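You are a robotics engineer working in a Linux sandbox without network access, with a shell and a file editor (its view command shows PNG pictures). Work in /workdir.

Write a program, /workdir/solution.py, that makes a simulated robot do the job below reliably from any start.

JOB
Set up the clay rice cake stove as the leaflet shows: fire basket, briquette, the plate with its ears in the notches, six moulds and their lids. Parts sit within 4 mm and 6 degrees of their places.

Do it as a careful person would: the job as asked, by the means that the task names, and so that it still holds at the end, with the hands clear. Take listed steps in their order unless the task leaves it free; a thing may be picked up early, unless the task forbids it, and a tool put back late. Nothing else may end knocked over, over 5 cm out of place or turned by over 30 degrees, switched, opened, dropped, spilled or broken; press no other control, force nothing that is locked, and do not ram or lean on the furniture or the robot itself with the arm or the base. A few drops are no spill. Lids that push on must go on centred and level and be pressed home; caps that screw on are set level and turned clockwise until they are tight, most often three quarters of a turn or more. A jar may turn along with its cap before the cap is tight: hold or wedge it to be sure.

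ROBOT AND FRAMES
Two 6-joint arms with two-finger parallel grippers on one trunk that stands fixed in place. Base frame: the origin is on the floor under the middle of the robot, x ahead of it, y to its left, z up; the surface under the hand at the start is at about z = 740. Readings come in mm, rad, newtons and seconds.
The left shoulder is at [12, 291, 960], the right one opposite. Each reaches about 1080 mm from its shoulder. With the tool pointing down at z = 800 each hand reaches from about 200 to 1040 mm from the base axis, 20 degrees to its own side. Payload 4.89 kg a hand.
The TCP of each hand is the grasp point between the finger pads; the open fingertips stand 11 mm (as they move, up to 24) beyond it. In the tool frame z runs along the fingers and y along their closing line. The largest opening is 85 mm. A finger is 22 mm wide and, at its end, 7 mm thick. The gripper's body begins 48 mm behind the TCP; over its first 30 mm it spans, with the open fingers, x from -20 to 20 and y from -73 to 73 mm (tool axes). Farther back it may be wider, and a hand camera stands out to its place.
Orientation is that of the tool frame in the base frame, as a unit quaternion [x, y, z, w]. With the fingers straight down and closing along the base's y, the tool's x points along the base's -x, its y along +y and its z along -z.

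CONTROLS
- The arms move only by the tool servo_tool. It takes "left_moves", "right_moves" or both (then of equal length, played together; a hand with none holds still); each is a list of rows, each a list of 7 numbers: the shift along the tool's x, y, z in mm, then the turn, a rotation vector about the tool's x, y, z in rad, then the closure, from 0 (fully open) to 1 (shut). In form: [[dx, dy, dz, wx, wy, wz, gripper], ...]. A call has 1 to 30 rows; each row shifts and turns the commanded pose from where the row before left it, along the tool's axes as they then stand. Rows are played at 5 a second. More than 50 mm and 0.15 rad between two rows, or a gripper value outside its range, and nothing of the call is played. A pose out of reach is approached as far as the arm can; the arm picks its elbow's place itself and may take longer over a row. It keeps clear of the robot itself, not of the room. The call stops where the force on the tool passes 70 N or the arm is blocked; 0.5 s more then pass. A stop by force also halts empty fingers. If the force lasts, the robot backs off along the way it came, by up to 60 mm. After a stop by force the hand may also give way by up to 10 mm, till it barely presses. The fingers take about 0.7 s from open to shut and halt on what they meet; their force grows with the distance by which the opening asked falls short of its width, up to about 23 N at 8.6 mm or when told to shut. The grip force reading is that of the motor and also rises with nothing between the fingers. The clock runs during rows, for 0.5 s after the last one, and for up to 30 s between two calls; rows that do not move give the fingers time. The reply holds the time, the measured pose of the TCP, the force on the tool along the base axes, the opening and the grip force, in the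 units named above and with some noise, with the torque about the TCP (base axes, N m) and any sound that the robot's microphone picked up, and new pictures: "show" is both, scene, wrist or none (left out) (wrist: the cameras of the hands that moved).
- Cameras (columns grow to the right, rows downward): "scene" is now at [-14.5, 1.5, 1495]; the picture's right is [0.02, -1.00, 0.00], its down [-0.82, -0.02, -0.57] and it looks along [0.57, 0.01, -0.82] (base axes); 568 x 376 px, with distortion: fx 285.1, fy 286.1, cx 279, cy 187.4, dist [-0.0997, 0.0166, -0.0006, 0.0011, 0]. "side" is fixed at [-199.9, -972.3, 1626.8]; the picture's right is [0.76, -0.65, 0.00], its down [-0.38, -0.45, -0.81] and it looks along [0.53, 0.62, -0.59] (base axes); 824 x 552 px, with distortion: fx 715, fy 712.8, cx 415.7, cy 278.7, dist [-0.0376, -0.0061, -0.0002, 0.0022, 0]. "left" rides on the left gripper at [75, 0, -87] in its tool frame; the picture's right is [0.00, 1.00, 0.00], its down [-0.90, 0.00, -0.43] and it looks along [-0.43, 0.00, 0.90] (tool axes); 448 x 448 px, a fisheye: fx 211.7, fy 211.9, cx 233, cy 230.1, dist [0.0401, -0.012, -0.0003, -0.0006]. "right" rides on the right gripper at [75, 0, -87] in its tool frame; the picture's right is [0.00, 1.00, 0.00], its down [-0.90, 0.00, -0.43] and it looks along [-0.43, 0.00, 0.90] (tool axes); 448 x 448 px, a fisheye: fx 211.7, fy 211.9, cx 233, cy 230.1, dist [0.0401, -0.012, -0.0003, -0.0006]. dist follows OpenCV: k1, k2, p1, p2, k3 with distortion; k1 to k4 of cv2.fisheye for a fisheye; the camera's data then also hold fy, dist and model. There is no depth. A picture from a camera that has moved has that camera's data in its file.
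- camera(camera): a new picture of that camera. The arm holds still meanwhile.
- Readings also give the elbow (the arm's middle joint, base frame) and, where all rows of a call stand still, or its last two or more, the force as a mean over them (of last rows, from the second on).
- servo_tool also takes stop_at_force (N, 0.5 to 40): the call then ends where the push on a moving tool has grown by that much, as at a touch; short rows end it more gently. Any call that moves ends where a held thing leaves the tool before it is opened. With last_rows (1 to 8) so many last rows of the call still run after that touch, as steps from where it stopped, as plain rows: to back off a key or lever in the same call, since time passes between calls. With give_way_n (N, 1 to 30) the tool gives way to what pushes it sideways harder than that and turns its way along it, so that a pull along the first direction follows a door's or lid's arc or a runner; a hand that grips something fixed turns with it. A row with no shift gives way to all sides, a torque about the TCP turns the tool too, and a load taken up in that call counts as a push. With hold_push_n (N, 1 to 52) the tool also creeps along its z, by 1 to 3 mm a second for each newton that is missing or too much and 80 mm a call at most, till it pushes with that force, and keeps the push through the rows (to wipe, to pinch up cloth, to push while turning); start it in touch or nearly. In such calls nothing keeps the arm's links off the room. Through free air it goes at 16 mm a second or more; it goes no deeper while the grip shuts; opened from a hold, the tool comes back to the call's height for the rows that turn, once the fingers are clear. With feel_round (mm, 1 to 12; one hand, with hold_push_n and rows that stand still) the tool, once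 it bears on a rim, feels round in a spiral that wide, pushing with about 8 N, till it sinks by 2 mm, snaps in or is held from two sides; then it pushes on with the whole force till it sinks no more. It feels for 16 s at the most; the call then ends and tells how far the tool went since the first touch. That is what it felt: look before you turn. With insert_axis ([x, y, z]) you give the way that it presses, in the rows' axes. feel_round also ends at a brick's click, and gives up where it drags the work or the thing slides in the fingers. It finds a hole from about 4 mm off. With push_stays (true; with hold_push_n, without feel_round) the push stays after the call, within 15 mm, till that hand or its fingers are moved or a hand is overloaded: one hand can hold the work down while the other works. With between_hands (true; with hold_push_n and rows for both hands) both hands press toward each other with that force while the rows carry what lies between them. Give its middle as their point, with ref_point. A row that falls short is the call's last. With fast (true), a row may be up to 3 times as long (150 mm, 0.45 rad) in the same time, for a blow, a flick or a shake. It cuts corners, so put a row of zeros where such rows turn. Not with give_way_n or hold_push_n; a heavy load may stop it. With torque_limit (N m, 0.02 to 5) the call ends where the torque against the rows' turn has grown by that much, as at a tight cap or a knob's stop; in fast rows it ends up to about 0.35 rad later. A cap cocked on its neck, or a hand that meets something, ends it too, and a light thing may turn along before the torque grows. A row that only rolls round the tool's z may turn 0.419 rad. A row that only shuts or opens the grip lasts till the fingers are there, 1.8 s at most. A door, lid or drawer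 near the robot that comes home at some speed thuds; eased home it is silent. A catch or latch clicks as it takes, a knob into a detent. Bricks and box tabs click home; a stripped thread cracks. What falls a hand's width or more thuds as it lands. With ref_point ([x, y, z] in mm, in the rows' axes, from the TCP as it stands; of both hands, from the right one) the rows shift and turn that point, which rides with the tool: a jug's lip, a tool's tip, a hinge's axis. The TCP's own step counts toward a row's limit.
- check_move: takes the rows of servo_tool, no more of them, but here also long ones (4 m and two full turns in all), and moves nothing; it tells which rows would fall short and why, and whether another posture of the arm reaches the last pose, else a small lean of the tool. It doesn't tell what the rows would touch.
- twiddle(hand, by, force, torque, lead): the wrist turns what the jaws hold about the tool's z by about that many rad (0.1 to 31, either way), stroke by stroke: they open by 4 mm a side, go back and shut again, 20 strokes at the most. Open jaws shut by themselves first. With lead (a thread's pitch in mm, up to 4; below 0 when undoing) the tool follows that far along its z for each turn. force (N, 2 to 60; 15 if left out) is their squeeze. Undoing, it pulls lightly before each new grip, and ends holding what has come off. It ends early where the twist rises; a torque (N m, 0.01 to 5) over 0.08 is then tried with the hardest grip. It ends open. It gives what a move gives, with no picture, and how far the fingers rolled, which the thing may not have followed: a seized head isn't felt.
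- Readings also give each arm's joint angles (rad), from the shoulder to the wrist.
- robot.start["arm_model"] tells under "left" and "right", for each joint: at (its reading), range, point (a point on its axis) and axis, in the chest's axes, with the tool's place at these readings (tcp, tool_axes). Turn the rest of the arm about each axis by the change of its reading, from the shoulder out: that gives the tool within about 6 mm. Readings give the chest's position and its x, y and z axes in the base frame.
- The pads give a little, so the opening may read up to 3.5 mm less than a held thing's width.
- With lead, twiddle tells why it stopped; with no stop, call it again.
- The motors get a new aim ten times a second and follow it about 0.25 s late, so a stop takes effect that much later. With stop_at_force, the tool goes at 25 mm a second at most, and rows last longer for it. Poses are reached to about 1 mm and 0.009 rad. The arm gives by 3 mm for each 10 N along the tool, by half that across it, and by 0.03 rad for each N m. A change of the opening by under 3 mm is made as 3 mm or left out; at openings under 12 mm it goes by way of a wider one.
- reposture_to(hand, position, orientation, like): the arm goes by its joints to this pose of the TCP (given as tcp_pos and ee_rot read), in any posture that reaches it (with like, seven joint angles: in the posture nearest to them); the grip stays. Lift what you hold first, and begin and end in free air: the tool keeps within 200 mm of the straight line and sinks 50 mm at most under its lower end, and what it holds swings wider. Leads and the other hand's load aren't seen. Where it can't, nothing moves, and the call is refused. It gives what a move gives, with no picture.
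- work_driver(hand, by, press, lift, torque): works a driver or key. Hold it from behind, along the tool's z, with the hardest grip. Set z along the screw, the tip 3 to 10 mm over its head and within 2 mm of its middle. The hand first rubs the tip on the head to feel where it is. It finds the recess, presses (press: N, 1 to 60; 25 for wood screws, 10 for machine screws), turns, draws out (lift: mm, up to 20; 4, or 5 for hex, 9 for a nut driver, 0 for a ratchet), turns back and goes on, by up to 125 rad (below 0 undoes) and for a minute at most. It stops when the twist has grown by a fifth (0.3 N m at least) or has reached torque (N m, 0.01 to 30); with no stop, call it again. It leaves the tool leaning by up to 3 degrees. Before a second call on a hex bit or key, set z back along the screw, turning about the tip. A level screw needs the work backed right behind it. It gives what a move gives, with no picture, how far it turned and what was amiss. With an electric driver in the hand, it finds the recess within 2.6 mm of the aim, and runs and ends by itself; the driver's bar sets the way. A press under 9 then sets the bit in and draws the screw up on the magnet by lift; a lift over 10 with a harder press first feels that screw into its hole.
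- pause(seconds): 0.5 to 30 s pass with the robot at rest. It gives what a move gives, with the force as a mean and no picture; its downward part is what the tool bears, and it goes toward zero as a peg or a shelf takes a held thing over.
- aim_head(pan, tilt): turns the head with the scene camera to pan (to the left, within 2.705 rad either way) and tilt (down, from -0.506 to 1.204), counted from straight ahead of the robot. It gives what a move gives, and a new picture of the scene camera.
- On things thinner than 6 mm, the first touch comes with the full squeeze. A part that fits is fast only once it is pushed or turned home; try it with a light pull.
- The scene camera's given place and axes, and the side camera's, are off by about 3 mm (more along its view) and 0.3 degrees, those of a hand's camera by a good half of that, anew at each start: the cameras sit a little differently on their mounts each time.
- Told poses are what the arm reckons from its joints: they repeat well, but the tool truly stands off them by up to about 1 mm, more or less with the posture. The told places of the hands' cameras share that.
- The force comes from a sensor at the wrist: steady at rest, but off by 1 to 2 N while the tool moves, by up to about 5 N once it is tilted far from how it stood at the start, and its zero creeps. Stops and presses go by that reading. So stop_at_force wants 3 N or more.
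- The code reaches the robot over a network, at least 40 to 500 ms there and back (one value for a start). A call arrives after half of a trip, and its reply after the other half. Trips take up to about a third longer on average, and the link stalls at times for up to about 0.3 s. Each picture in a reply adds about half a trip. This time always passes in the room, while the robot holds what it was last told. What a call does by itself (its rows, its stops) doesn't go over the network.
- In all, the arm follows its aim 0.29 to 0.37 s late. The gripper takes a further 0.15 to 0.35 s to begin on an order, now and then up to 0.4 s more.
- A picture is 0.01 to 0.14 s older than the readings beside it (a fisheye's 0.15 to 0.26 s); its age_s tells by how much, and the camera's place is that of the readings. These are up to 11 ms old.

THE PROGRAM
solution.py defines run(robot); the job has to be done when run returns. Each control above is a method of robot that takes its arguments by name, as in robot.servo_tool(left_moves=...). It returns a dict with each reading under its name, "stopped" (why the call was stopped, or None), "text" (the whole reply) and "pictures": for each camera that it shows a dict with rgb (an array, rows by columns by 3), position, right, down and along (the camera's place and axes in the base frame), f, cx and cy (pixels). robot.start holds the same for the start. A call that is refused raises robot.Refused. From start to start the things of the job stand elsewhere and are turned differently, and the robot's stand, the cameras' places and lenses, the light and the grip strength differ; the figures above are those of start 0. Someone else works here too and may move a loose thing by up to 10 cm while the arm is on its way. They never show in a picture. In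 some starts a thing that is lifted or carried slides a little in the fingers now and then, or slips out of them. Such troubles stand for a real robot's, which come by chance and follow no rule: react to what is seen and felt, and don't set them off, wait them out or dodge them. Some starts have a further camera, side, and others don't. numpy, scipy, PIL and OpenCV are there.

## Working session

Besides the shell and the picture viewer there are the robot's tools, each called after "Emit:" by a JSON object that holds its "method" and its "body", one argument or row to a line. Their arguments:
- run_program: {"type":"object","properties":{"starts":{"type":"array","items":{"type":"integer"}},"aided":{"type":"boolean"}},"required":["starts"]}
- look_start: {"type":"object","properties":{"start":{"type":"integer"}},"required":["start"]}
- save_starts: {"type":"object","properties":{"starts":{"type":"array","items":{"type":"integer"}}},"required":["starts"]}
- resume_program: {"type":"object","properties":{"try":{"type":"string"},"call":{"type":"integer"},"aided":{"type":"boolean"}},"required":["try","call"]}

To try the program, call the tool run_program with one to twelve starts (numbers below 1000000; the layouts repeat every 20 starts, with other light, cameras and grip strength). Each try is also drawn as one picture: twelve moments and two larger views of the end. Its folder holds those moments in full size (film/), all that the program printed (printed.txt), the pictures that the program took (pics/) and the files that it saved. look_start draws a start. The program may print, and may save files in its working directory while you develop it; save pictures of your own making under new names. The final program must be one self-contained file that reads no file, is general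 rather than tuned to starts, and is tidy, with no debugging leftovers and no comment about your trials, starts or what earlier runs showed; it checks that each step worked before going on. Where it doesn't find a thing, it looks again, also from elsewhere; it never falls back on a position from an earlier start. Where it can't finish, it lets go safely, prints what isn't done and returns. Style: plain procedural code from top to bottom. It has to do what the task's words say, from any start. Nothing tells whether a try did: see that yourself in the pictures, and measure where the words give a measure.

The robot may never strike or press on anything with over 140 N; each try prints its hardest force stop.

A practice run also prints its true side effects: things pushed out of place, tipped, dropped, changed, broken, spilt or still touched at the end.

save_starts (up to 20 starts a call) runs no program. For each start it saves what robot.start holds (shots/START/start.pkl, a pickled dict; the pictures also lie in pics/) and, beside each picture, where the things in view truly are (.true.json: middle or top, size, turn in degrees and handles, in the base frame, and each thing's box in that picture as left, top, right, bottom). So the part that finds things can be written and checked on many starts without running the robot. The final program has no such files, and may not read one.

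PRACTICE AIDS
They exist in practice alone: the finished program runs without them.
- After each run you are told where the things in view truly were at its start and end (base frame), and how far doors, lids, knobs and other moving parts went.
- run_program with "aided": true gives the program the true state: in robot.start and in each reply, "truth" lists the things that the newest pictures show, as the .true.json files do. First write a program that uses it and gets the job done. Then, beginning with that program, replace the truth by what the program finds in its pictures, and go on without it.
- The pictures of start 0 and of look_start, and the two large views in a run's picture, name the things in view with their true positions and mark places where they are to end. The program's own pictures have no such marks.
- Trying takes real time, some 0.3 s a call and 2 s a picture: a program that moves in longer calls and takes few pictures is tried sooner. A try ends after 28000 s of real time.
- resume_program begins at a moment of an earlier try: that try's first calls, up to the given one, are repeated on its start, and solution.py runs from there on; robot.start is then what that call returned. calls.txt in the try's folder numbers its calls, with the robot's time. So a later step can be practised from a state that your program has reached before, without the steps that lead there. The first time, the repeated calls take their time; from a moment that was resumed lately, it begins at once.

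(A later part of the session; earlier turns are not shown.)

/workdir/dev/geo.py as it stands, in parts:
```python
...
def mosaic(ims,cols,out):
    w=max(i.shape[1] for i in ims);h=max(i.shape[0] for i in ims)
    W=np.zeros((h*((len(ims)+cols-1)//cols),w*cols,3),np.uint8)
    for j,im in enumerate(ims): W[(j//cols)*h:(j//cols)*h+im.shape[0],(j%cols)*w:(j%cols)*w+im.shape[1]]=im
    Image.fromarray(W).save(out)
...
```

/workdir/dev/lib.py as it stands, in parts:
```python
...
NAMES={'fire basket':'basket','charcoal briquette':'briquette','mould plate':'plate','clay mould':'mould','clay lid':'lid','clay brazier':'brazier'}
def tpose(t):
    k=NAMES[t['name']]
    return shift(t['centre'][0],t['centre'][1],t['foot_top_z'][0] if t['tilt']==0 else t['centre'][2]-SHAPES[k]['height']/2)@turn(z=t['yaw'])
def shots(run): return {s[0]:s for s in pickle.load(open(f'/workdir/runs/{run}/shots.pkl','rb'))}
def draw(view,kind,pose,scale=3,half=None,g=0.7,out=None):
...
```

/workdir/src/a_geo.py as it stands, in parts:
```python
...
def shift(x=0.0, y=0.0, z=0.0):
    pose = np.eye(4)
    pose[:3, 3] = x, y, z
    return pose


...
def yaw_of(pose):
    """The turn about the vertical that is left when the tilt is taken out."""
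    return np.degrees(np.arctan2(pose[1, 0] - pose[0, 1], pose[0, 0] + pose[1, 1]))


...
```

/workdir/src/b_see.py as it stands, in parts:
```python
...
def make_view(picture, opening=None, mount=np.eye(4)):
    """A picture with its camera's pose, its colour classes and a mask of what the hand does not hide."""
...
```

View /workdir/dev/a.png

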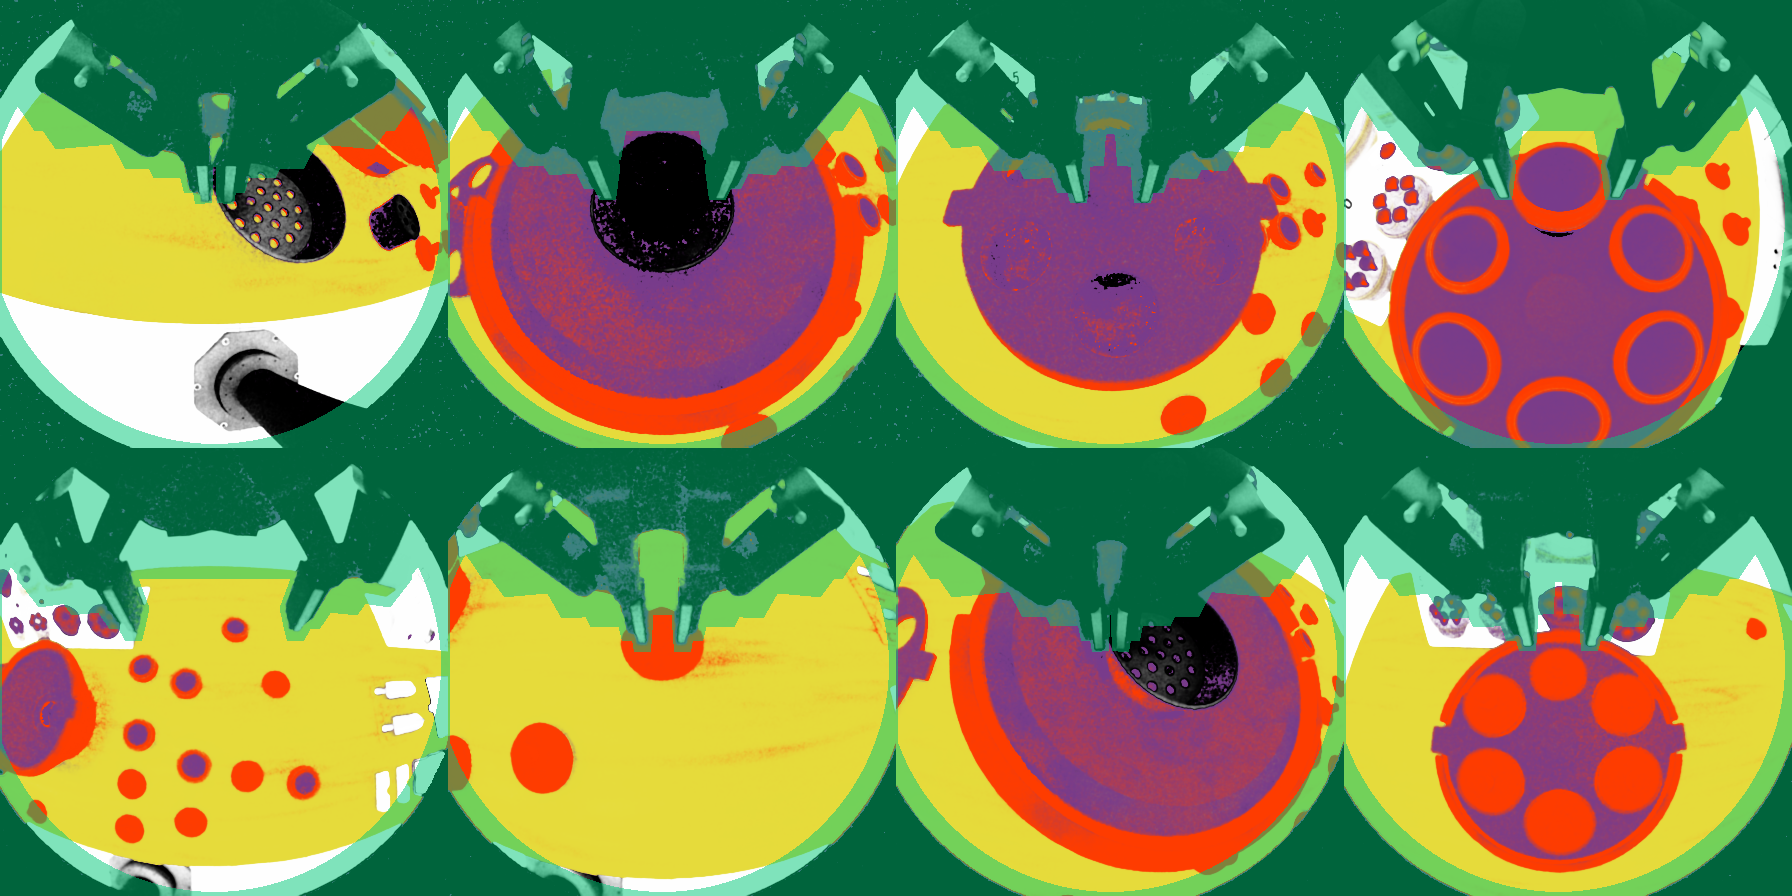

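```bash
cd /workdir && ls -la . src dev && cat src/a_geo.py
```

```text
.:
total 36
drwxr-xr-x  8 agent agent 4096 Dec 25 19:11 .
drwxr-xr-x 22 root  root  4096 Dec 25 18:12 ..
drwxr-xr-x  2 agent agent 4096 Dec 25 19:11 dev
drwxr-xr-x  2 agent agent 4096 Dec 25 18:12 pics
drwxr-xr-x 11 agent agent 4096 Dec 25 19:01 runs
drwxr-xr-x 22 agent agent 4096 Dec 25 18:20 shots
-rw-r--r--  1 agent agent 1324 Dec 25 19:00 solution.py
drwxr-xr-x  2 agent agent 4096 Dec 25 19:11 src
drwxr-xr-x  3 agent agent 4096 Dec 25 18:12 start0

dev:
total 14464
drwxr-xr-x 2 agent agent    4096 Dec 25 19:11 .
drwxr-xr-x 8 agent agent    4096 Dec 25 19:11 ..
-rw-r--r-- 1 agent agent 1173255 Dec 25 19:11 a.png
-rw-r--r-- 1 agent agent    6219 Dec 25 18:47 aided1.py
-rw-r--r-- 1 agent agent 2854257 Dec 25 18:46 b.png
-rw-r--r-- 1 agent agent 3260500 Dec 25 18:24 c.png
-rw-r--r-- 1 agent agent 1694945 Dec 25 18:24 d.png
-rw-r--r-- 1 agent agent    2808 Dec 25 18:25 geo.py
-rw-r--r-- 1 agent agent    1567 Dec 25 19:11 lib.py
-rw-r--r-- 1 agent agent     526 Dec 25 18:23 mos.py
-rw-r--r-- 1 agent agent 1645179 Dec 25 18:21 scenes0.png
-rw-r--r-- 1 agent agent 1776262 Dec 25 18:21 scenes12.png
-rw-r--r-- 1 agent agent  581384 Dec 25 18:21 scenes18.png
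-rw-r--r-- 1 agent agent 1757770 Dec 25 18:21 scenes6.png
-rw-r--r-- 1 agent agent     466 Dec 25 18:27 t1.py
-rw-r--r-- 1 agent agent    1530 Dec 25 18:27 t2.py
-rw-r--r-- 1 agent agent     608 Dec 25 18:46 t3.py
-rw-r--r-- 1 agent agent    1672 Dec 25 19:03 t4.py
-rw-r--r-- 1 agent agent     353 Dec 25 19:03 t5.py
-rw-r--r-- 1 agent agent     467 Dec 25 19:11 t6.py

src:
total 32
drwxr-xr-x 2 agent agent  4096 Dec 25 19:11 .
drwxr-xr-x 8 agent agent  4096 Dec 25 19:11 ..
-rw-r--r-- 1 agent agent 10613 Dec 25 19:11 a_geo.py
-rw-r--r-- 1 agent agent  8328 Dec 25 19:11 b_see.py
"""Set up the clay rice cake stove: fire basket, briquette, plate, six moulds, six lids.

Every part is found in the cameras' pictures by its colours and located by fitting its outline.
The left arm builds the stove, the right arm sets the moulds and lids. Each part is looked at
before it is gripped, in the hand, and in its place; one that is lost or sits badly is taken again.
Lengths are in mm, angles in degrees, poses are 4 x 4 matrices in the base frame.
"""
import cv2
import numpy as np
from scipy import ndimage
from scipy.spatial import cKDTree
from scipy.spatial.transform import Rotation

TABLE = 740.0
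WOOD, CLAY, BROWN, BLACK, PALE = range(5)

# Half sections of the parts: radius, height over the foot, colour of the face up to the next corner.
SECTIONS = {
    "brazier": [(0, 0, CLAY), (92, 0, CLAY), (96, 30, CLAY), (124.5, 116, CLAY), (122.5, 118, CLAY),
                (114, 118, CLAY), (113, 103, BROWN), (102, 103, BROWN), (46, 47, BROWN), (45, 44, BROWN),
                (29.5, 44, BROWN), (29.5, 10, BROWN), (0, 10, BROWN)],
    "basket": [(0, 0, BLACK), (41.5, 0, BLACK), (48.5, 34, BLACK), (46, 34, BLACK), (39.8, 4, BLACK),
               (0, 4, BLACK)],
    "briquette": [(0, 0, BLACK), (29, 0, BLACK), (29, 42.5, BLACK), (27.5, 44, BLACK), (0, 44, BLACK)],
    "plate": [(0, 0, BROWN), (15, 0, BROWN), (15, 49, BROWN), (13, 51, BROWN), (0, 51, BROWN)],
    "mould": [(0, 0, CLAY), (16.5, 0, CLAY), (22, 8, CLAY), (23, 17, CLAY), (29, 17, CLAY), (29, 28.5, CLAY),
              (27.5, 30, CLAY), (24.2, 30, BROWN), (20, 14, BROWN), (14, 5, BROWN), (0, 4, BROWN)],
    "lid": [(0, 0, CLAY), (21, 0, CLAY), (21.5, 6, CLAY), (28, 6, CLAY), (28, 8.5, CLAY), (7, 17, CLAY),
            (8, 22, CLAY), (8, 34, CLAY), (7, 35, CLAY), (0, 35, CLAY)],
}
PLATE_RADIUS, PLATE_THICK, EAR_REACH, EAR_HALF = 110.0, 10.0, 134.0, 15.0
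HOLE_RADIUS, HOLE_RING = 25.0, 71.5
NOTCH_HALF, LEDGE = 17.5, 103.0
GRID = 0.25


# ---------------------------------------------------------------- poses

def shift(x=0.0, y=0.0, z=0.0):
    pose = np.eye(4)
    pose[:3, 3] = x, y, z
    return pose


def turn(x=0.0, y=0.0, z=0.0):
    """A turn by a rotation vector in degrees."""
    pose = np.eye(4)
    pose[:3, :3] = Rotation.from_rotvec([x, y, z], degrees=True).as_matrix()
    return pose


def invert(pose):
    return np.linalg.inv(pose)


def apply(pose, points):
    return np.asarray(points, float) @ pose[:3, :3].T + pose[:3, 3]


def unit(vectors):
    return vectors / (np.linalg.norm(vectors, axis=-1, keepdims=True) + 1e-12)


def tilt_of(pose):
    return np.degrees(np.arccos(np.clip(pose[2, 2], -1, 1)))


def yaw_of(pose):
    """The turn about the vertical that is left when the tilt is taken out."""
    return np.degrees(np.arctan2(pose[1, 0] - pose[0, 1], pose[0, 0] + pose[1, 1]))


def apart(a, b):
    """Level distance between two poses."""
    return np.hypot(*(a[:2, 3] - b[:2, 3]))


def circle(radius, z, count, x=0.0, y=0.0):
    """Points of a level circle and their tangents, six numbers to a row."""
    a = (np.arange(count) + 0.5) * 2 * np.pi / count
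    return np.c_[x + radius * np.cos(a), y + radius * np.sin(a), np.full(count, z), -np.sin(a), np.cos(a), 0 * a]


def line(start, end, count):
    start, end = np.array(start, float), np.array(end, float)
    along = (np.arange(count)[:, None] + 0.5) / count
    return np.c_[start + along * (end - start), np.tile(unit(end - start), (count, 1))]


# ---------------------------------------------------------------- shapes of the parts

def hole_centres():
    """The plate's six holes in its own frame, whose x runs through the ears."""
    a = np.radians(30 + 60 * np.arange(6))
    return np.c_[HOLE_RING * np.cos(a), HOLE_RING * np.sin(a)]


def build_shape(kind):
    """A part's table of signed distances and colours, and the curves that may show as edges."""
    section = np.array(SECTIONS[kind], float)
    radius, height = section[:, :2].max(0)
    cells = np.stack(np.meshgrid(np.arange(0, radius + 30, GRID), np.arange(-30, height + 30, GRID),
                                 indexing="ij"), -1)
    nearest = np.full(cells.shape[:2], 1e9)
    colour = np.zeros(cells.shape[:2], int)
    inside = np.zeros(cells.shape[:2], bool)
    for a, b in zip(section[:-1], section[1:]):
        side, offset = b[:2] - a[:2], cells - a[:2]
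        gap = np.linalg.norm(offset - np.clip(offset @ side / (side @ side), 0, 1)[..., None] * side, axis=-1)
        colour[gap < nearest] = a[2]
        nearest = np.minimum(nearest, gap)
        if side[1]:
            spans = (a[1] > cells[..., 1]) != (b[1] > cells[..., 1])
            inside ^= spans & (offset[..., 0] < offset[..., 1] * side[0] / side[1])
    curves = [circle(r, z, int(np.clip(2 * r, 16, 120))) for r, z, _ in section if r > 0]
    creases = []
    if kind == "plate":
        for z, into in ((0, curves), (PLATE_THICK, creases)):
            into.append(circle(PLATE_RADIUS, z, 120))
            into += [circle(HOLE_RADIUS, z, 32, x, y) for x, y in hole_centres()]
            for s in (-1, 1):
                into.append(line((s * EAR_REACH, -EAR_HALF, z), (s * EAR_REACH, EAR_HALF, z), 8))
                into += [line((s * 112, y, z), (s * EAR_REACH, y, z), 8) for y in (-EAR_HALF, EAR_HALF)]
        radius = EAR_REACH
    if kind == "brazier":
        creases += [line((s * 115, y, 118), (s * 122, y, 118), 8) for s in (-1, 1) for y in (-NOTCH_HALF, NOTCH_HALF)]
        creases.append(circle(29.5, 44, 60))
    return {"distance": np.where(inside, -nearest, nearest), "colour": colour, "section": section,
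            "curves": np.vstack(curves), "creases": np.vstack(creases + [np.zeros((0, 6))]),
            "radius": radius, "height": height, "size": np.hypot(radius, height / 2) + 1}


SHAPES = {kind: build_shape(kind) for kind in SECTIONS}


def distance_to(kind, points):
    """Signed distance from points in a part's frame to its surface, and the colour there."""
    shape = SHAPES[kind]
    x, y, z = np.abs(points[:, 0]), np.abs(points[:, 1]), points[:, 2]
    r = np.hypot(x, y)
    i = np.minimum(r / GRID + 0.5, shape["colour"].shape[0] - 1).astype(int)
    j = np.clip((z + 30) / GRID + 0.5, 0, shape["colour"].shape[1] - 1).astype(int)
    beyond = np.hypot(r - i * GRID, z + 30 - j * GRID)
    gap = shape["distance"][i, j]
    gap = np.where(beyond > GRID, np.hypot(gap, beyond), gap)
    if kind == "brazier":
        gap = np.maximum(gap, np.minimum(NOTCH_HALF - y, z - LEDGE))
    if kind == "plate":
        flat = np.minimum(r - PLATE_RADIUS, np.maximum(x - EAR_REACH, y - EAR_HALF))
        for hx, hy in hole_centres()[:2]:
            flat = np.maximum(flat, HOLE_RADIUS - np.hypot(x - hx, y - hy))
        gap = np.minimum(gap, np.maximum(flat, np.abs(z - PLATE_THICK / 2) - PLATE_THICK / 2))
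    return gap, shape["colour"][i, j]


def trace(kind, eye, directions):
    """Cast rays in a part's frame: the depth of each hit (inf for a miss) and its colour (-1)."""
    shape = SHAPES[kind]
    middle = np.array([0, 0, shape["height"] / 2]) - eye
    mid_depth = directions @ middle
    chord = shape["size"] ** 2 - (middle @ middle - mid_depth ** 2)
    half = np.sqrt(np.maximum(chord, 0))
    depth, end = np.maximum(mid_depth - half, 0), mid_depth + half
    colour = np.full(len(directions), -1)
    live = np.flatnonzero(chord > 0)
    for _ in range(90):
        gap, met = distance_to(kind, eye + directions[live] * depth[live, None])
        hit = gap < 0.02
        colour[live[hit]] = met[hit]
        depth[live] += np.where(hit, 0, np.maximum(gap, 0.3))
        live = live[~hit & (depth[live] < end[live])]
        if not len(live):
            break
    return np.where(colour >= 0, depth, np.inf), colour


def flanks(kind, eye):
    """Points where a round part's smooth faces turn away from the eye, with their tangents."""
    rows = [np.zeros(6)]
    section = SHAPES[kind]["section"]
    for a, b in zip(section[:-1, :2], section[1:, :2]):
        dr, dz = b - a
        if abs(dz) < 4:
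            continue
        count = int(np.ceil(np.hypot(dr, dz) / 4))
        for r, z in a + (np.arange(count)[:, None] + 0.5) / count * (b - a):
            cosine = (r - dr / dz * (z - eye[2])) / (np.hypot(eye[0], eye[1]) + 1e-9)
            if abs(cosine) < 1:
                for phi in np.arctan2(eye[1], eye[0]) + np.arccos(cosine) * np.array([-1, 1]):
                    rows.append([r * np.cos(phi), r * np.sin(phi), z, dr * np.cos(phi), dr * np.sin(phi), dz])
    return np.array(rows)[1:]


def outline(kind, eye):
    """A part's edges as seen from an eye in its frame.

    Gives the points, the way across each edge, and the colours on the near and far side (-1: none).
    """
    shape = SHAPES[kind]
    rows = np.vstack([shape["creases"], shape["curves"], flanks(kind, eye)])
    points, sight = rows[:, :3], rows[:, :3] - eye
    across = unit(np.cross(rows[:, 3:], sight))
    depth, colour = trace(kind, eye, unit(np.vstack([sight - 0.4 * across, sight + 0.4 * across])))
    depth = np.minimum(depth.reshape(2, -1), 1e6) - np.linalg.norm(sight, axis=1)
    colour = colour.reshape(2, -1)
    swap = depth[1] < depth[0]
    near, far = np.where(swap, colour[::-1], colour)
    crease = np.arange(len(rows)) < len(shape["creases"])
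    seen = (depth.min(0) > -5) & (depth.min(0) < 2) & (crease | (near != far))
    return points[seen], np.where(swap[:, None], -across, across)[seen], near[seen], far[seen]


# ---------------------------------------------------------------- shape of the hand

def tip_reach(opening):
    """How far the fingertips stand beyond the TCP."""
    return float(np.interp(opening, [0, 17, 29, 42, 59, 72, 85], [23.6, 23.9, 23.4, 21.9, 18.9, 15.5, 10.5]))


def hand_boxes(opening):
    """The fingers, their links, the body and the camera, as boxes (x, y and z ranges) in the tool frame."""
    g, t = opening / 2, tip_reach(opening)
    finger = [(11, g, g + 7.5, t - 12, t), (11, g, g + 13, t - 30, t - 12), (14, g, g + 26, t - 45, t - 30),
              (20, max(g - 12, 0), g + 34, t - 62, t - 45), (20, 0, max(g + 32, 63), -95, t - 62)]
    boxes = [(-x, x, s * y0, s * y1, z0, z1) for x, y0, y1, z0, z1 in finger for s in (-1, 1)]
    return boxes + [(-38, 38, -45, 45, -200, -62), (38, 95, -22, 22, -125, -72)]


def box_points(box, spacing):
    """Points on the faces of a box."""
    axes = [np.linspace(a, b, int(np.ceil(abs(b - a) / spacing)) + 1) for a, b in np.reshape(box, (3, 2))]
    points = np.stack(np.meshgrid(*axes, indexing="ij"), -1).reshape(-1, 3)
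    return points[(points == box[0::2]).any(1) | (points == box[1::2]).any(1)]
```

```bash
cd /workdir && cat src/b_see.py && cat dev/lib.py
```

```text
# ---------------------------------------------------------------- pictures

def to_pixels(view, local):
    """Pixels of points given in a camera's frame."""
    x, y, z = local[..., 0], local[..., 1], local[..., 2]
    k = view["dist"]
    if view["model"] == "fisheye":
        r = np.hypot(x, y) + 1e-9
        angle = np.minimum(np.arctan2(r, z), 1.5)
        scale = angle * np.polyval([k[3], k[2], k[1], k[0], 1], angle ** 2) / r
        u, v = x * scale, y * scale
    else:
        a, b = np.clip(x / np.maximum(z, 1), -1.6, 1.6), np.clip(y / np.maximum(z, 1), -1.6, 1.6)
        r2 = a * a + b * b
        scale = np.polyval([k[4], k[1], k[0], 1], r2)
        u = a * scale + 2 * k[2] * a * b + k[3] * (r2 + 2 * a * a)
        v = b * scale + k[2] * (r2 + 2 * b * b) + 2 * k[3] * a * b
    return np.stack([view["cx"] + view["f"] * u, view["cy"] + view["fy"] * v], -1)


def project(view, points):
    return to_pixels(view, apply(invert(view["pose"]), points))


def sight_lines(view, pixels):
    """Directions in the base frame through pixels of a hand camera."""
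    u, v = (pixels[:, 0] - view["cx"]) / view["f"], (pixels[:, 1] - view["cy"]) / view["fy"]
    k, bent = view["dist"], np.hypot(u, v) + 1e-9
    angle = bent
    for _ in range(6):
        angle = bent / np.polyval([k[3], k[2], k[1], k[0], 1], angle ** 2)
    return np.c_[u / bent * np.sin(angle), v / bent * np.sin(angle), np.cos(angle)] @ view["pose"][:3, :3].T


def sample(image, pixels):
    pixels = pixels.astype(np.float32)
    return cv2.remap(image, pixels[..., 0], pixels[..., 1], cv2.INTER_LINEAR)


def classify(rgb):
    """How much each pixel looks like wood, clay, dark clay, black or something pale.

    Brightness and hue are taken relative to the table top, which cancels exposure and colour cast.
    """
    logs = np.log(cv2.GaussianBlur(rgb, (0, 0), 0.7) + 4)
    tones = np.dstack([logs[..., 1], logs[..., 0] - logs[..., 1], logs[..., 1] - logs[..., 2]])
    woody = (tones[..., 0] > 4.2) & (np.abs(tones[..., 1] - 0.21) < 0.13) & (tones[..., 2] > 0.28)
    tones -= np.median(tones[woody], 0) if woody.sum() > 300 else np.array([5.0, 0.21, 0.45])
    ranges = np.array([[(-0.9, 0.4), (-0.04, 0.05), (-0.07, 0.2)], [(-1.7, 0.0), (0.15, 0.5), (-0.14, 0.3)],
                       [(-2.6, -0.6), (0.02, 0.16), (-0.4, -0.2)], [(-3.5, -0.9), (-0.3, -0.1), (-0.55, -0.25)],
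                       [(-0.7, 1.0), (-0.9, -0.14), (-0.9, -0.28)]], np.float32)
    excess = np.maximum(ranges[..., 0] - tones[:, :, None], 0) + np.maximum(tones[:, :, None] - ranges[..., 1], 0)
    misfit = ((excess / np.float32([0.2, 0.045, 0.07])) ** 2).sum(-1)
    odds = np.exp(-0.5 * (misfit - misfit.min(-1, keepdims=True)))
    return [np.ascontiguousarray(c) for c in np.moveaxis(odds / odds.sum(-1, keepdims=True), -1, 0)]


def make_view(picture, opening=None, mount=np.eye(4)):
    """A picture with its camera's pose, its colour classes and a mask of what the hand does not hide."""
    view = {key: picture[key] for key in ("f", "fy", "cx", "cy", "dist", "model")}
    pose = np.eye(4)
    pose[:3, :3] = Rotation.from_matrix(np.c_[picture["right"], picture["down"], picture["along"]]).as_matrix()
    pose[:3, 3] = picture["position"]
    view["pose"] = pose @ mount
    view["rgb"] = picture["rgb"].astype(np.float32)
    view["colours"] = classify(view["rgb"])
    clear = np.ones(view["rgb"].shape[:2], np.uint8)
    if opening is not None:
        rows, columns = np.indices(clear.shape)
        clear[np.hypot(columns - view["cx"], rows - view["cy"]) > 1.08 * view["f"]] = 0
        for box in hand_boxes(opening)[:-1]:
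            corners = to_pixels(view, apply(invert(CAMERA @ mount), box_points(box, 12)))
            cv2.fillConvexPoly(clear, cv2.convexHull(corners.round().astype(np.int32)), 0)
    view["clear"] = cv2.erode(clear, np.ones((5, 5), np.uint8), borderValue=0).astype(np.float32)
    return view


# The hand camera's pose in the tool frame.
CAMERA = shift(75, 0, -87) @ turn(y=-25.6) @ turn(z=90)


# ---------------------------------------------------------------- locating a part by its edges

def match_edges(view, pose, kind, edges, reach):
    """Search across a part's predicted edges for the edges in a picture.

    Gives the part's points, the directions of search, the pixels found and how sure each one is.
    """
    points, across, near, far = edges
    pixels = project(view, apply(pose, points))
    normals = unit(project(view, apply(pose, points + 0.2 * across)) - pixels)
    steps = np.arange(-reach - 2, reach + 2.1, 0.5)
    rays = pixels[:, None] + steps[:, None] * normals[:, None]
    keep = sample(view["clear"], pixels[:, None] + np.array([-1.5, 1.5])[:, None] * normals[:, None]).min(1) > 0.99
    sideways = normals[:, None, ::-1] * [-1, 1]
    rgb = sum(sample(view["rgb"], rays + s * sideways) for s in (-1, 0, 1)) / 3
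    classes = np.stack([sample(c, rays) for c in view["colours"]])
    own = classes[near, np.arange(len(points))]
    own = own + (near == BROWN)[:, None] * classes[BLACK] * (far != BROWN)[:, None] * (kind == "mould")
    change = np.linalg.norm(rgb[:, 5:-3] - rgb[:, 3:-5], axis=-1)
    contrast = change / (rgb[:, 4:-4].mean(-1) + 25)
    likely = (0.1 + 0.9 * own[:, :-8]) * (1 - 0.75 * own[:, 8:] * (near != far)[:, None])
    score = np.sqrt(contrast) * likely * sample(view["clear"], rays)[:, 4:-4]
    peak = (change[:, 1:-1] >= change[:, :-2]) & (change[:, 1:-1] >= change[:, 2:])
    score = score[:, 1:-1] * peak * np.exp(-0.5 * (steps[5:-5] / (1.2 * reach)) ** 2)
    best, index = score.argmax(1), np.arange(len(points))
    before, at, after = (change[index, best + k] for k in range(3))
    offset = steps[best + 5] + 0.25 * np.clip((after - before) / (2 * at - before - after + 1e-6), -1, 1)
    sure = np.clip(contrast[index, best + 1] / 0.15, 0, 1) * np.clip(score[index, best] / 0.1, 0, 1)
    return points[keep], normals[keep], (pixels + offset[:, None] * normals)[keep], sure[keep]


def nudge(values):
    return shift(*values[:3]) @ turn(*values[3:])


def fit(kind, pose, views, freedom, reaches=(7, 4, 2.5, 2), frame=None, mount_freedom=None):
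    """Refine a part's pose so that its edges meet those in the pictures.

    freedom holds how far the pose may be off (three shifts, three turns) in frame, by default the
    part's own. With mount_freedom the error of the camera's mount is solved for as well.
    Gives the pose, the share of its edges that were found, and the mount's error.
    """
    frame = pose if frame is None else frame
    local = invert(frame) @ pose
    sigma = np.array([*freedom, *(mount_freedom or [])], float)
    values = np.zeros(len(sigma))

    def unpack(v):
        return frame @ nudge(v[:6]) @ local, nudge(v[6:]) if mount_freedom else np.eye(4)

    def misses(v):
        part, mount = unpack(v)
        return np.concatenate([((to_pixels(view, apply(invert(view["pose"] @ mount) @ part, points)) - found)
                                * normals).sum(1) for view, (points, normals, found, _) in zip(views, matches)])

    for reach in reaches:
        part, mount = unpack(values)
        matches = []
        for view in views:
            moved = dict(view, pose=view["pose"] @ mount)
            edges = outline(kind, (invert(part) @ moved["pose"])[:3, 3])
            matches.append(match_edges(moved, part, kind, edges, reach) if len(edges[0]) else
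                           (np.zeros((0, 3)), np.zeros((0, 2)), np.zeros((0, 2)), np.zeros(0)))
        sure = np.concatenate([m[3] for m in matches])
        if len(sure) < 12:
            return pose, 0.0, np.eye(4)
        miss = misses(values)
        slopes = np.stack([(misses(values + 0.01 * e) - miss) / 0.01 for e in np.eye(len(values))], 1)
        step = np.zeros(len(values))
        for scale in np.array([1, 0.6, 0.4, 0.3, 0.25, 0.25]) * reach:
            weight = sure / (1 + ((miss + slopes @ step) / scale) ** 2) ** 2
            normal = slopes.T @ (slopes * weight[:, None]) + np.diag(sigma ** -2)
            step = -np.linalg.solve(normal, slopes.T @ (weight * miss) + values / sigma ** 2)
        values = values + step
    part, mount = unpack(values)
    return part, float(np.mean(sure * np.exp(-0.5 * misses(values) ** 2))), mount


ON_TABLE = (20, 20, 0.3, 0.05, 0.05, 20)
ANY_POSE = (10, 10, 10, 20, 20, 20)

import sys, pickle, json, glob, time
sys.path.insert(0,'/workdir/dev')
from PIL import Image
for _f in sorted(glob.glob('/workdir/src/[a-z]_*.py')): exec(compile(open(_f).read(),_f,'exec'))
from geo import mosaic, gamma, load
NAMES={'fire basket':'basket','charcoal briquette':'briquette','mould plate':'plate','clay mould':'mould','clay lid':'lid','clay brazier':'brazier'}
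def tpose(t):
    k=NAMES[t['name']]
    return shift(t['centre'][0],t['centre'][1],t['foot_top_z'][0] if t['tilt']==0 else t['centre'][2]-SHAPES[k]['height']/2)@turn(z=t['yaw'])
def shots(run): return {s[0]:s for s in pickle.load(open(f'/workdir/runs/{run}/shots.pkl','rb'))}
def draw(view,kind,pose,scale=3,half=None,g=0.7,out=None):
    e=outline(kind,(invert(pose)@view['pose'])[:3,3]); px=project(view,apply(pose,e[0]))
    c=project(view,apply(pose,[0,0,SHAPES[kind]['height']/2]))
    half=half or int(np.abs(px-c).max()+10); out=out or 2*half*scale; scale=out/(2*half)
    M=np.array([[-scale,0,out/2+scale*c[0]],[0,-scale,out/2+scale*c[1]]])
    im=cv2.warpAffine(gamma(view['rgb'],g),M,(out,out),flags=cv2.INTER_CUBIC)
    ok=sample(view['clear'],px[None])[0]>0.99
    for p,o in zip(px,ok):
        q=M@[p[0],p[1],1]; cv2.circle(im,(int(round(q[0])),int(round(q[1]))),1,(0,255,0) if o else (0,0,255),-1)
    return im
def classes(view):
    pal=np.array([[230,220,60],[255,60,0],[120,60,140],[0,0,0],[255,255,255]])
    im=np.dstack(view['colours'])@pal
    return (im*(0.5+0.5*view['clear'][...,None])+(1-view['clear'][...,None])*np.array([0,100,60])).astype(np.uint8)[::-1,::-1]
```

```bash
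cd /workdir && cat dev/aided1.py && cat dev/geo.py
```

```text
import numpy as np, pickle
from scipy.spatial.transform import Rotation as Rot

DOWN = np.array([[-1.,0,0],[0,1,0],[0,0,-1]])
def rz(a): return Rot.from_euler('z',a,degrees=True).as_matrix()
def rx(a): return Rot.from_euler('x',a,degrees=True).as_matrix()
def ry(a): return Rot.from_euler('y',a,degrees=True).as_matrix()
def tip(w): return float(np.interp(w,[0,17,29,42,59,72,85],[23.6,23.9,23.4,21.9,18.9,15.5,10.5]))
S={}; CMD={}; G={'left':0.,'right':0.}; shots=[]; TR={}
def pose(h):
    return np.array(S['r'][h+'_tcp_pos'],float), Rot.from_quat(S['r'][h+'_ee_rot']).as_matrix()
def note(r):
    S['r']=r
def go(robot,h,way,step=45,still=1,name=None,**kw):
    p0,R0=CMD[h]; rows=[]
    for p,R in way:
        p=np.array(p,float)
        w=Rot.from_matrix(R0.T@R).as_rotvec()
        n=int(max(1,np.ceil(np.linalg.norm(p-p0)/step),np.ceil(np.linalg.norm(w)/0.14)))
        Rc=R0
        for i in range(n):
            rows.append([*map(float,Rc.T@(p-p0)/n),*map(float,w/n),G[h]]);Rc=Rc@Rot.from_rotvec(w/n).as_matrix()
        p0,R0=p,R
    rows+=[[0,0,0,0,0,0,G[h]]]*still
    CMD[h]=(p0,R0)
    for i in range(0,len(rows),30):
        k=dict(kw)
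        if name and i+30>=len(rows): k['show']='wrist'
        note(robot.servo_tool(**{h+'_moves':rows[i:i+30]},**k))
        if S['r']['stopped']: break
    r=S['r']; pm,Rm=pose(h)
    print('%6.1f'%r['clock'],h,np.round(p0,1),'err',np.round(pm-p0,1),np.round(np.degrees(Rot.from_matrix(Rm@R0.T).as_rotvec()),1),'op',r[h+'_opening'],r[h+'_gripper_force'],'F',r[h+'_contact_force'],r[h+'_wrist_torque'],(r['stopped'] or '')[:150],[ (k,r[k]) for k in r if 'sound' in k or 'hear' in k])
    if r['stopped'] or np.linalg.norm(pm-p0)>3: CMD[h]=(pm,Rm)
    if name and h in r['pictures']: shots.append((name,r['pictures'][h],r.get('truth'),pm,Rm,r[h+'_opening']))
    return r
def grip(robot,h,w):
    G[h]=float(np.clip(1-w/85.2,0,1))
    note(robot.servo_tool(**{h+'_moves':[[0,0,0,0,0,0,G[h]]]*2}))
    r=S['r']; print('   grip',w,r[h+'_opening'],r[h+'_gripper_force'],r[h+'_contact_force'],r['stopped'])
def truth(name,near):
    L=[t for t in S['r']['truth'] if t['name']==name]
    if not L: return None
    t=min(L,key=lambda t:np.linalg.norm(np.array(t['centre'][:2])-near[:2]))
    return t
def tell(name,near):
    t=truth(name,near); print('   TRUTH',t and (t['name'],t['centre'],t['yaw'],t['tilt'],t['foot_top_z']))
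def transfer(robot,h,name,src,dst,Rs,Rd,off_s,off_d,w_open,w_rel,hover=45,ztop=930,tag=''):
  for attempt in range(3):
    G[h]=1-w_open/85.2
    p=CMD[h][0]
    go(robot,h,[([p[0],p[1],max(p[2],ztop)],CMD[h][1]),([*(src+off_s)[:2],ztop],Rs),(src+off_s-Rs[:,2]*hover,Rs)],still=2,name=tag+'hover')
    t=truth(name,src)
    if np.linalg.norm(np.array(t['centre'][:2])-src[:2])>2:
        print('MOVED',src,t); src=np.array([*t['centre'][:2],src[2]])
        go(robot,h,[(src+off_s-Rs[:,2]*hover,Rs)])
    go(robot,h,[(src+off_s,Rs)],step=20,still=0)
    grip(robot,h,0)
    w0=S['r'][h+'_opening']
    r=go(robot,h,[(src+off_s+[0,0,30],Rs)],step=15,still=2,name=tag+'lift'); tell(name,src)
    if not r['stopped']:
        r=go(robot,h,[([*(src+off_s)[:2],ztop],Rs),([*(dst+off_d)[:2],ztop],Rd),(dst+off_d+[0,0,20],Rd)],step=45,still=2,name=tag+'over'); tell(name,dst)
    if r['stopped'] or r[h+'_opening']<w0-3:
        print('LOST',r['text'])
        p=pose(h)[0]; G[h]=0
        go(robot,h,[([p[0]+30,p[1],max(p[2],ztop)],DOWN)],still=2,name=tag+'lost'); tell(name,p)
        t=truth(name,p)
        if t['tilt']>10: return
        src=np.array([*t['centre'][:2],t['foot_top_z'][0]])
        continue
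    go(robot,h,[(dst+off_d+[0,0,-6],Rd)],step=2.5,stop_at_force=4,still=0)
    grip(robot,h,w_rel)
    p=CMD[h][0]
    go(robot,h,[(p-Rd[:,2]*25,Rd),([p[0],p[1],ztop],Rd)],step=35,still=2,name=tag+'after'); tell(name,dst)
    return
def run(robot):
    note(robot.start)
    for h in G: CMD[h]=pose(h)
    T=robot.start['truth']
    def find(n): return [t for t in T if t['name']==n]
    def foot(t): return np.array([*t['centre'][:2],740.])
    if find('clay brazier'): B=foot(find('clay brazier')[0])
    else: B=np.array([457,90,740.])
    h='left'
    go(robot,'right',[(B+[20,-330,300],DOWN)],still=2,name='survey_right')
    go(robot,'left',[(B+[20,250,300],DOWN)],still=2,name='survey_left')
    r=robot.aim_head(pan=float(np.arctan2(B[1]-60,B[0])),tilt=0.95); shots.append(('head',r['pictures']['scene'],r['truth'],None,None,None))
    go(robot,'left',[(B+[65,0,210],DOWN)],still=2,name='brazier0')
    go(robot,'left',[(B+[0,-65,210],rz(-90)@DOWN)],still=2,name='brazier1')
    go(robot,'left',[(B+[30,0,150],DOWN)],still=2,name='brazier2')
    Rb=rx(-11)@DOWN
    off=np.array([0,44.0,17])-Rb[:,2]*tip(2)
    try:
        transfer(robot,h,'fire basket',foot(find('fire basket')[0]),B+[0,0,44],Rb,Rb,off,off,26,14,tag='basket_')
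        off=np.array([0,0,24+tip(58)])
        transfer(robot,h,'charcoal briquette',foot(find('charcoal briquette')[0]),B+[0,0,48],DOWN,DOWN,off,off,80,66,tag='briq_')
        t=find('mould plate')[0]; a=(t['yaw']+90+90)%180-90
        off=np.array([0,0,20+tip(30)])
        transfer(robot,h,'mould plate',foot(t),B+[0,0,103],rz(a/2)@DOWN,rz(-a/2)@DOWN,off,off,60,50,tag='plate_')
        go(robot,h,[(B+[60,0,230],DOWN)],still=2,name='plate_left')
        go(robot,h,[([450,420,1000],DOWN)])
        h='right'
        G[h]=0
        go(robot,h,[(B+[0,65,220],rz(90)@DOWN)],still=2,name='plate_right90')
        go(robot,h,[(B+[60,0,230],DOWN)],still=2,name='plate_right')
        for n,z,wo,wr,gz in (('clay mould',96,76,66,20+tip(58)),('clay lid',120,40,30,19+tip(16))):
            for i,t in enumerate(find(n)):
                a=np.radians(60*i); yaw=(60*i+90)%180-90
                src=foot(t); d=src-B; ys=0
                if np.linalg.norm(d)<250: ys=np.degrees(np.arctan2(-d[1],-d[0]))
                if ys>135: ys-=180
                off=np.array([0,0,gz])
                transfer(robot,h,n,src,B+[71.5*np.cos(a),71.5*np.sin(a),z],rz(ys)@DOWN,rz(yaw)@DOWN,off,off,wo,wr,ztop=960,tag=n[5:]+str(i)+'_')
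            go(robot,h,[(B+[60,0,230],DOWN)],still=2,name=n[5:]+'_done')
        go(robot,h,[([450,-420,1000],DOWN)])
    finally:
        pickle.dump(shots,open('shots.pkl','wb'))
import numpy as np, cv2, pickle, json
from PIL import Image
def project(pic,P):
    P=np.asarray(P,float); d=P-np.asarray(pic['position'])
    x=d@np.asarray(pic['right']); y=d@np.asarray(pic['down']); z=d@np.asarray(pic['along'])
    k=pic['dist']
    if pic['model']=='fisheye':
        r=np.hypot(x,y)+1e-9; t=np.arctan2(r,z); t2=t*t
        s=t*(1+t2*(k[0]+t2*(k[1]+t2*(k[2]+t2*k[3]))))/r
        u,v=x*s,y*s
    else:
        a,b=x/z,y/z; r2=a*a+b*b; s=1+r2*(k[0]+r2*(k[1]+r2*k[4]))
        u=a*s+2*k[2]*a*b+k[3]*(r2+2*a*a); v=b*s+k[2]*(r2+2*b*b)+2*k[3]*a*b
    return np.stack([pic['cx']+pic['f']*u,pic['cy']+pic['fy']*v],-1)
def rays(pic,uv):
    uv=np.asarray(uv,float); u=(uv[...,0]-pic['cx'])/pic['f']; v=(uv[...,1]-pic['cy'])/pic['fy']; k=pic['dist']
    if pic['model']=='fisheye':
        rd=np.hypot(u,v)+1e-12; t=rd.copy()
        for _ in range(12):
            t2=t*t; t=rd/(1+t2*(k[0]+t2*(k[1]+t2*(k[2]+t2*k[3]))))
        x,y,z=u/rd*np.sin(t),v/rd*np.sin(t),np.cos(t)
    else:
        a,b=u.copy(),v.copy()
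        for _ in range(20):
            r2=a*a+b*b; s=1+r2*(k[0]+r2*(k[1]+r2*k[4]))
            a=(u-2*k[2]*a*b-k[3]*(r2+2*a*a))/s; b=(v-k[2]*(r2+2*b*b)-2*k[3]*a*b)/s
        x,y,z=a,b,np.ones_like(a)
    D=x[...,None]*np.asarray(pic['right'])+y[...,None]*np.asarray(pic['down'])+z[...,None]*np.asarray(pic['along'])
    return D/np.linalg.norm(D,axis=-1,keepdims=True)
def onplane(pic,uv,z):
    D=rays(pic,uv); p=np.asarray(pic['position']); return p+D*((z-p[2])/D[...,2])[...,None]
def top(pic,c,z,half,res):
    n=int(2*half/res)+1; g=np.linspace(half,-half,n)
    X,Y=np.meshgrid(c[0]+g,c[1]+g,indexing='ij')
    uv=project(pic,np.stack([X,Y,np.full_like(X,z)],-1)).astype(np.float32)
    return cv2.remap(pic['rgb'],uv[...,0],uv[...,1],cv2.INTER_CUBIC)
def side(pic,c,half,res,z0,z1):
    # vertical plane through c facing the camera
    p=np.asarray(pic['position']); d=np.asarray(c[:2])-p[:2]; d/=np.linalg.norm(d); t=np.array([d[1],-d[0]])
    s=np.arange(-half,half+1e-6,res); z=np.arange(z1,z0-1e-6,-res)
    Z,S=np.meshgrid(z,s,indexing='ij')
    uv=project(pic,np.stack([c[0]+S*t[0],c[1]+S*t[1],Z],-1)).astype(np.float32)
    return cv2.remap(pic['rgb'],uv[...,0],uv[...,1],cv2.INTER_CUBIC)
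def gamma(im,g=0.6): return (255*(im/255.)**g).astype(np.uint8)
def mosaic(ims,cols,out):
    w=max(i.shape[1] for i in ims);h=max(i.shape[0] for i in ims)
    W=np.zeros((h*((len(ims)+cols-1)//cols),w*cols,3),np.uint8)
    for j,im in enumerate(ims): W[(j//cols)*h:(j//cols)*h+im.shape[0],(j%cols)*w:(j%cols)*w+im.shape[1]]=im
    Image.fromarray(W).save(out)
def load(path):
    p=json.load(open(path.replace('.png','.json')))
    for k in ('position','right','down','along','dist'): p[k]=np.array(p[k],float)
    p['rgb']=np.array(Image.open(path).convert('RGB')); return p
```

```bash
cd /workdir && cat > dev/t7.py <<'EOF'
from lib import *
np.set_printoptions(precision=2,suppress=True,linewidth=200)
S=shots('006_start1')
print(list(S))
s=S['brazier0']; print(s[1].keys(), s[2][0])
ims=[]
for name,kind in (('brazier0','brazier'),('basket_hover','basket'),('briq_hover','briquette'),('plate_hover','plate'),('mould0_hover','mould'),('lid0_hover','lid')):
    n,pic,T,p,R,o=S[name]
    v=make_view(pic,o)
    t=min([t for t in T if NAMES.get(t['name'])==kind],key=lambda t:np.hypot(*(np.array(t['centre'][:2])-p[:2])))
    P=tpose(t); t0=time.time()
    F,sup,_=fit(kind,P@shift(2,-2,0),[v],ON_TABLE)
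    print(name,(F-P)[:3,3],yaw_of(F)-yaw_of(P),sup,time.time()-t0)
    ims.append(draw(v,kind,F,out=600))
mosaic(ims,3,'dev/a.png')
EOF
python3 dev/t7.py
```

```text
['survey_right', 'survey_left', 'head', 'brazier0', 'brazier1', 'brazier2', 'basket_hover', 'basket_lift', 'basket_over', 'basket_after', 'briq_hover', 'briq_lift', 'briq_over', 'briq_after', 'plate_hover', 'plate_lift', 'plate_over', 'plate_after', 'plate_left', 'plate_right90', 'plate_right', 'mould0_hover', 'mould0_lift', 'mould0_over', 'mould0_after', 'mould1_hover', 'mould1_lift', 'mould1_over', 'mould1_after', 'mould2_hover', 'mould2_lift', 'mould2_over', 'mould2_after', 'mould3_hover', 'mould3_lift', 'mould3_over', 'mould3_after', 'mould4_hover', 'mould4_lift', 'mould4_over', 'mould4_after', 'mould5_hover', 'mould5_lift', 'mould5_over', 'mould5_after', 'mould_done', 'lid0_hover', 'lid0_lift', 'lid0_over', 'lid0_after', 'lid1_hover', 'lid1_lift', 'lid1_over', 'lid1_after', 'lid2_hover', 'lid2_lift', 'lid2_over', 'lid2_after', 'lid3_hover', 'lid3_lift', 'lid3_over', 'lid3_after', 'lid4_hover', 'lid4_lift', 'lid4_over', 'lid4_after', 'lid5_hover', 'lid5_lift', 'lid5_over', 'lid5_after', 'lid_done']
dict_keys(['position', 'right', 'down', 'along', 'f', 'cx', 'cy', 'fy', 'dist', 'model', 'age_s', 'rgb']) {'name': 'fire basket', 'centre': [576.0, 300.0, 757.0], 'size': [97.0, 97.0, 34.0], 'yaw': -171.0, 'tilt': 0, 'foot_top_z': [740.0, 774.0]}
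brazier0 [ 3.57 -0.52 -1.03] -0.10519817846947888 0.756730483085124 0.03024911880493164
basket_hover [ 4.15  1.4  -0.06] -5.897537891153064 0.626137434842077 0.026140213012695312
briq_hover [ 1.03 -2.03 -0.02] -0.3804736476213648 0.5006893498722378 0.02432727813720703
plate_hover [ 2.67 -1.52 -0.64] -0.4011065902833906 0.8519267579258674 0.041968345642089844
mould0_hover [-0.44  0.81 -0.01] 0.0684472871790689 0.7059386427598866 0.025347232818603516
lid0_hover [2.07 1.15 0.05] -0.1290262547194061 0.7279513094701725 0.016721487045288086
```

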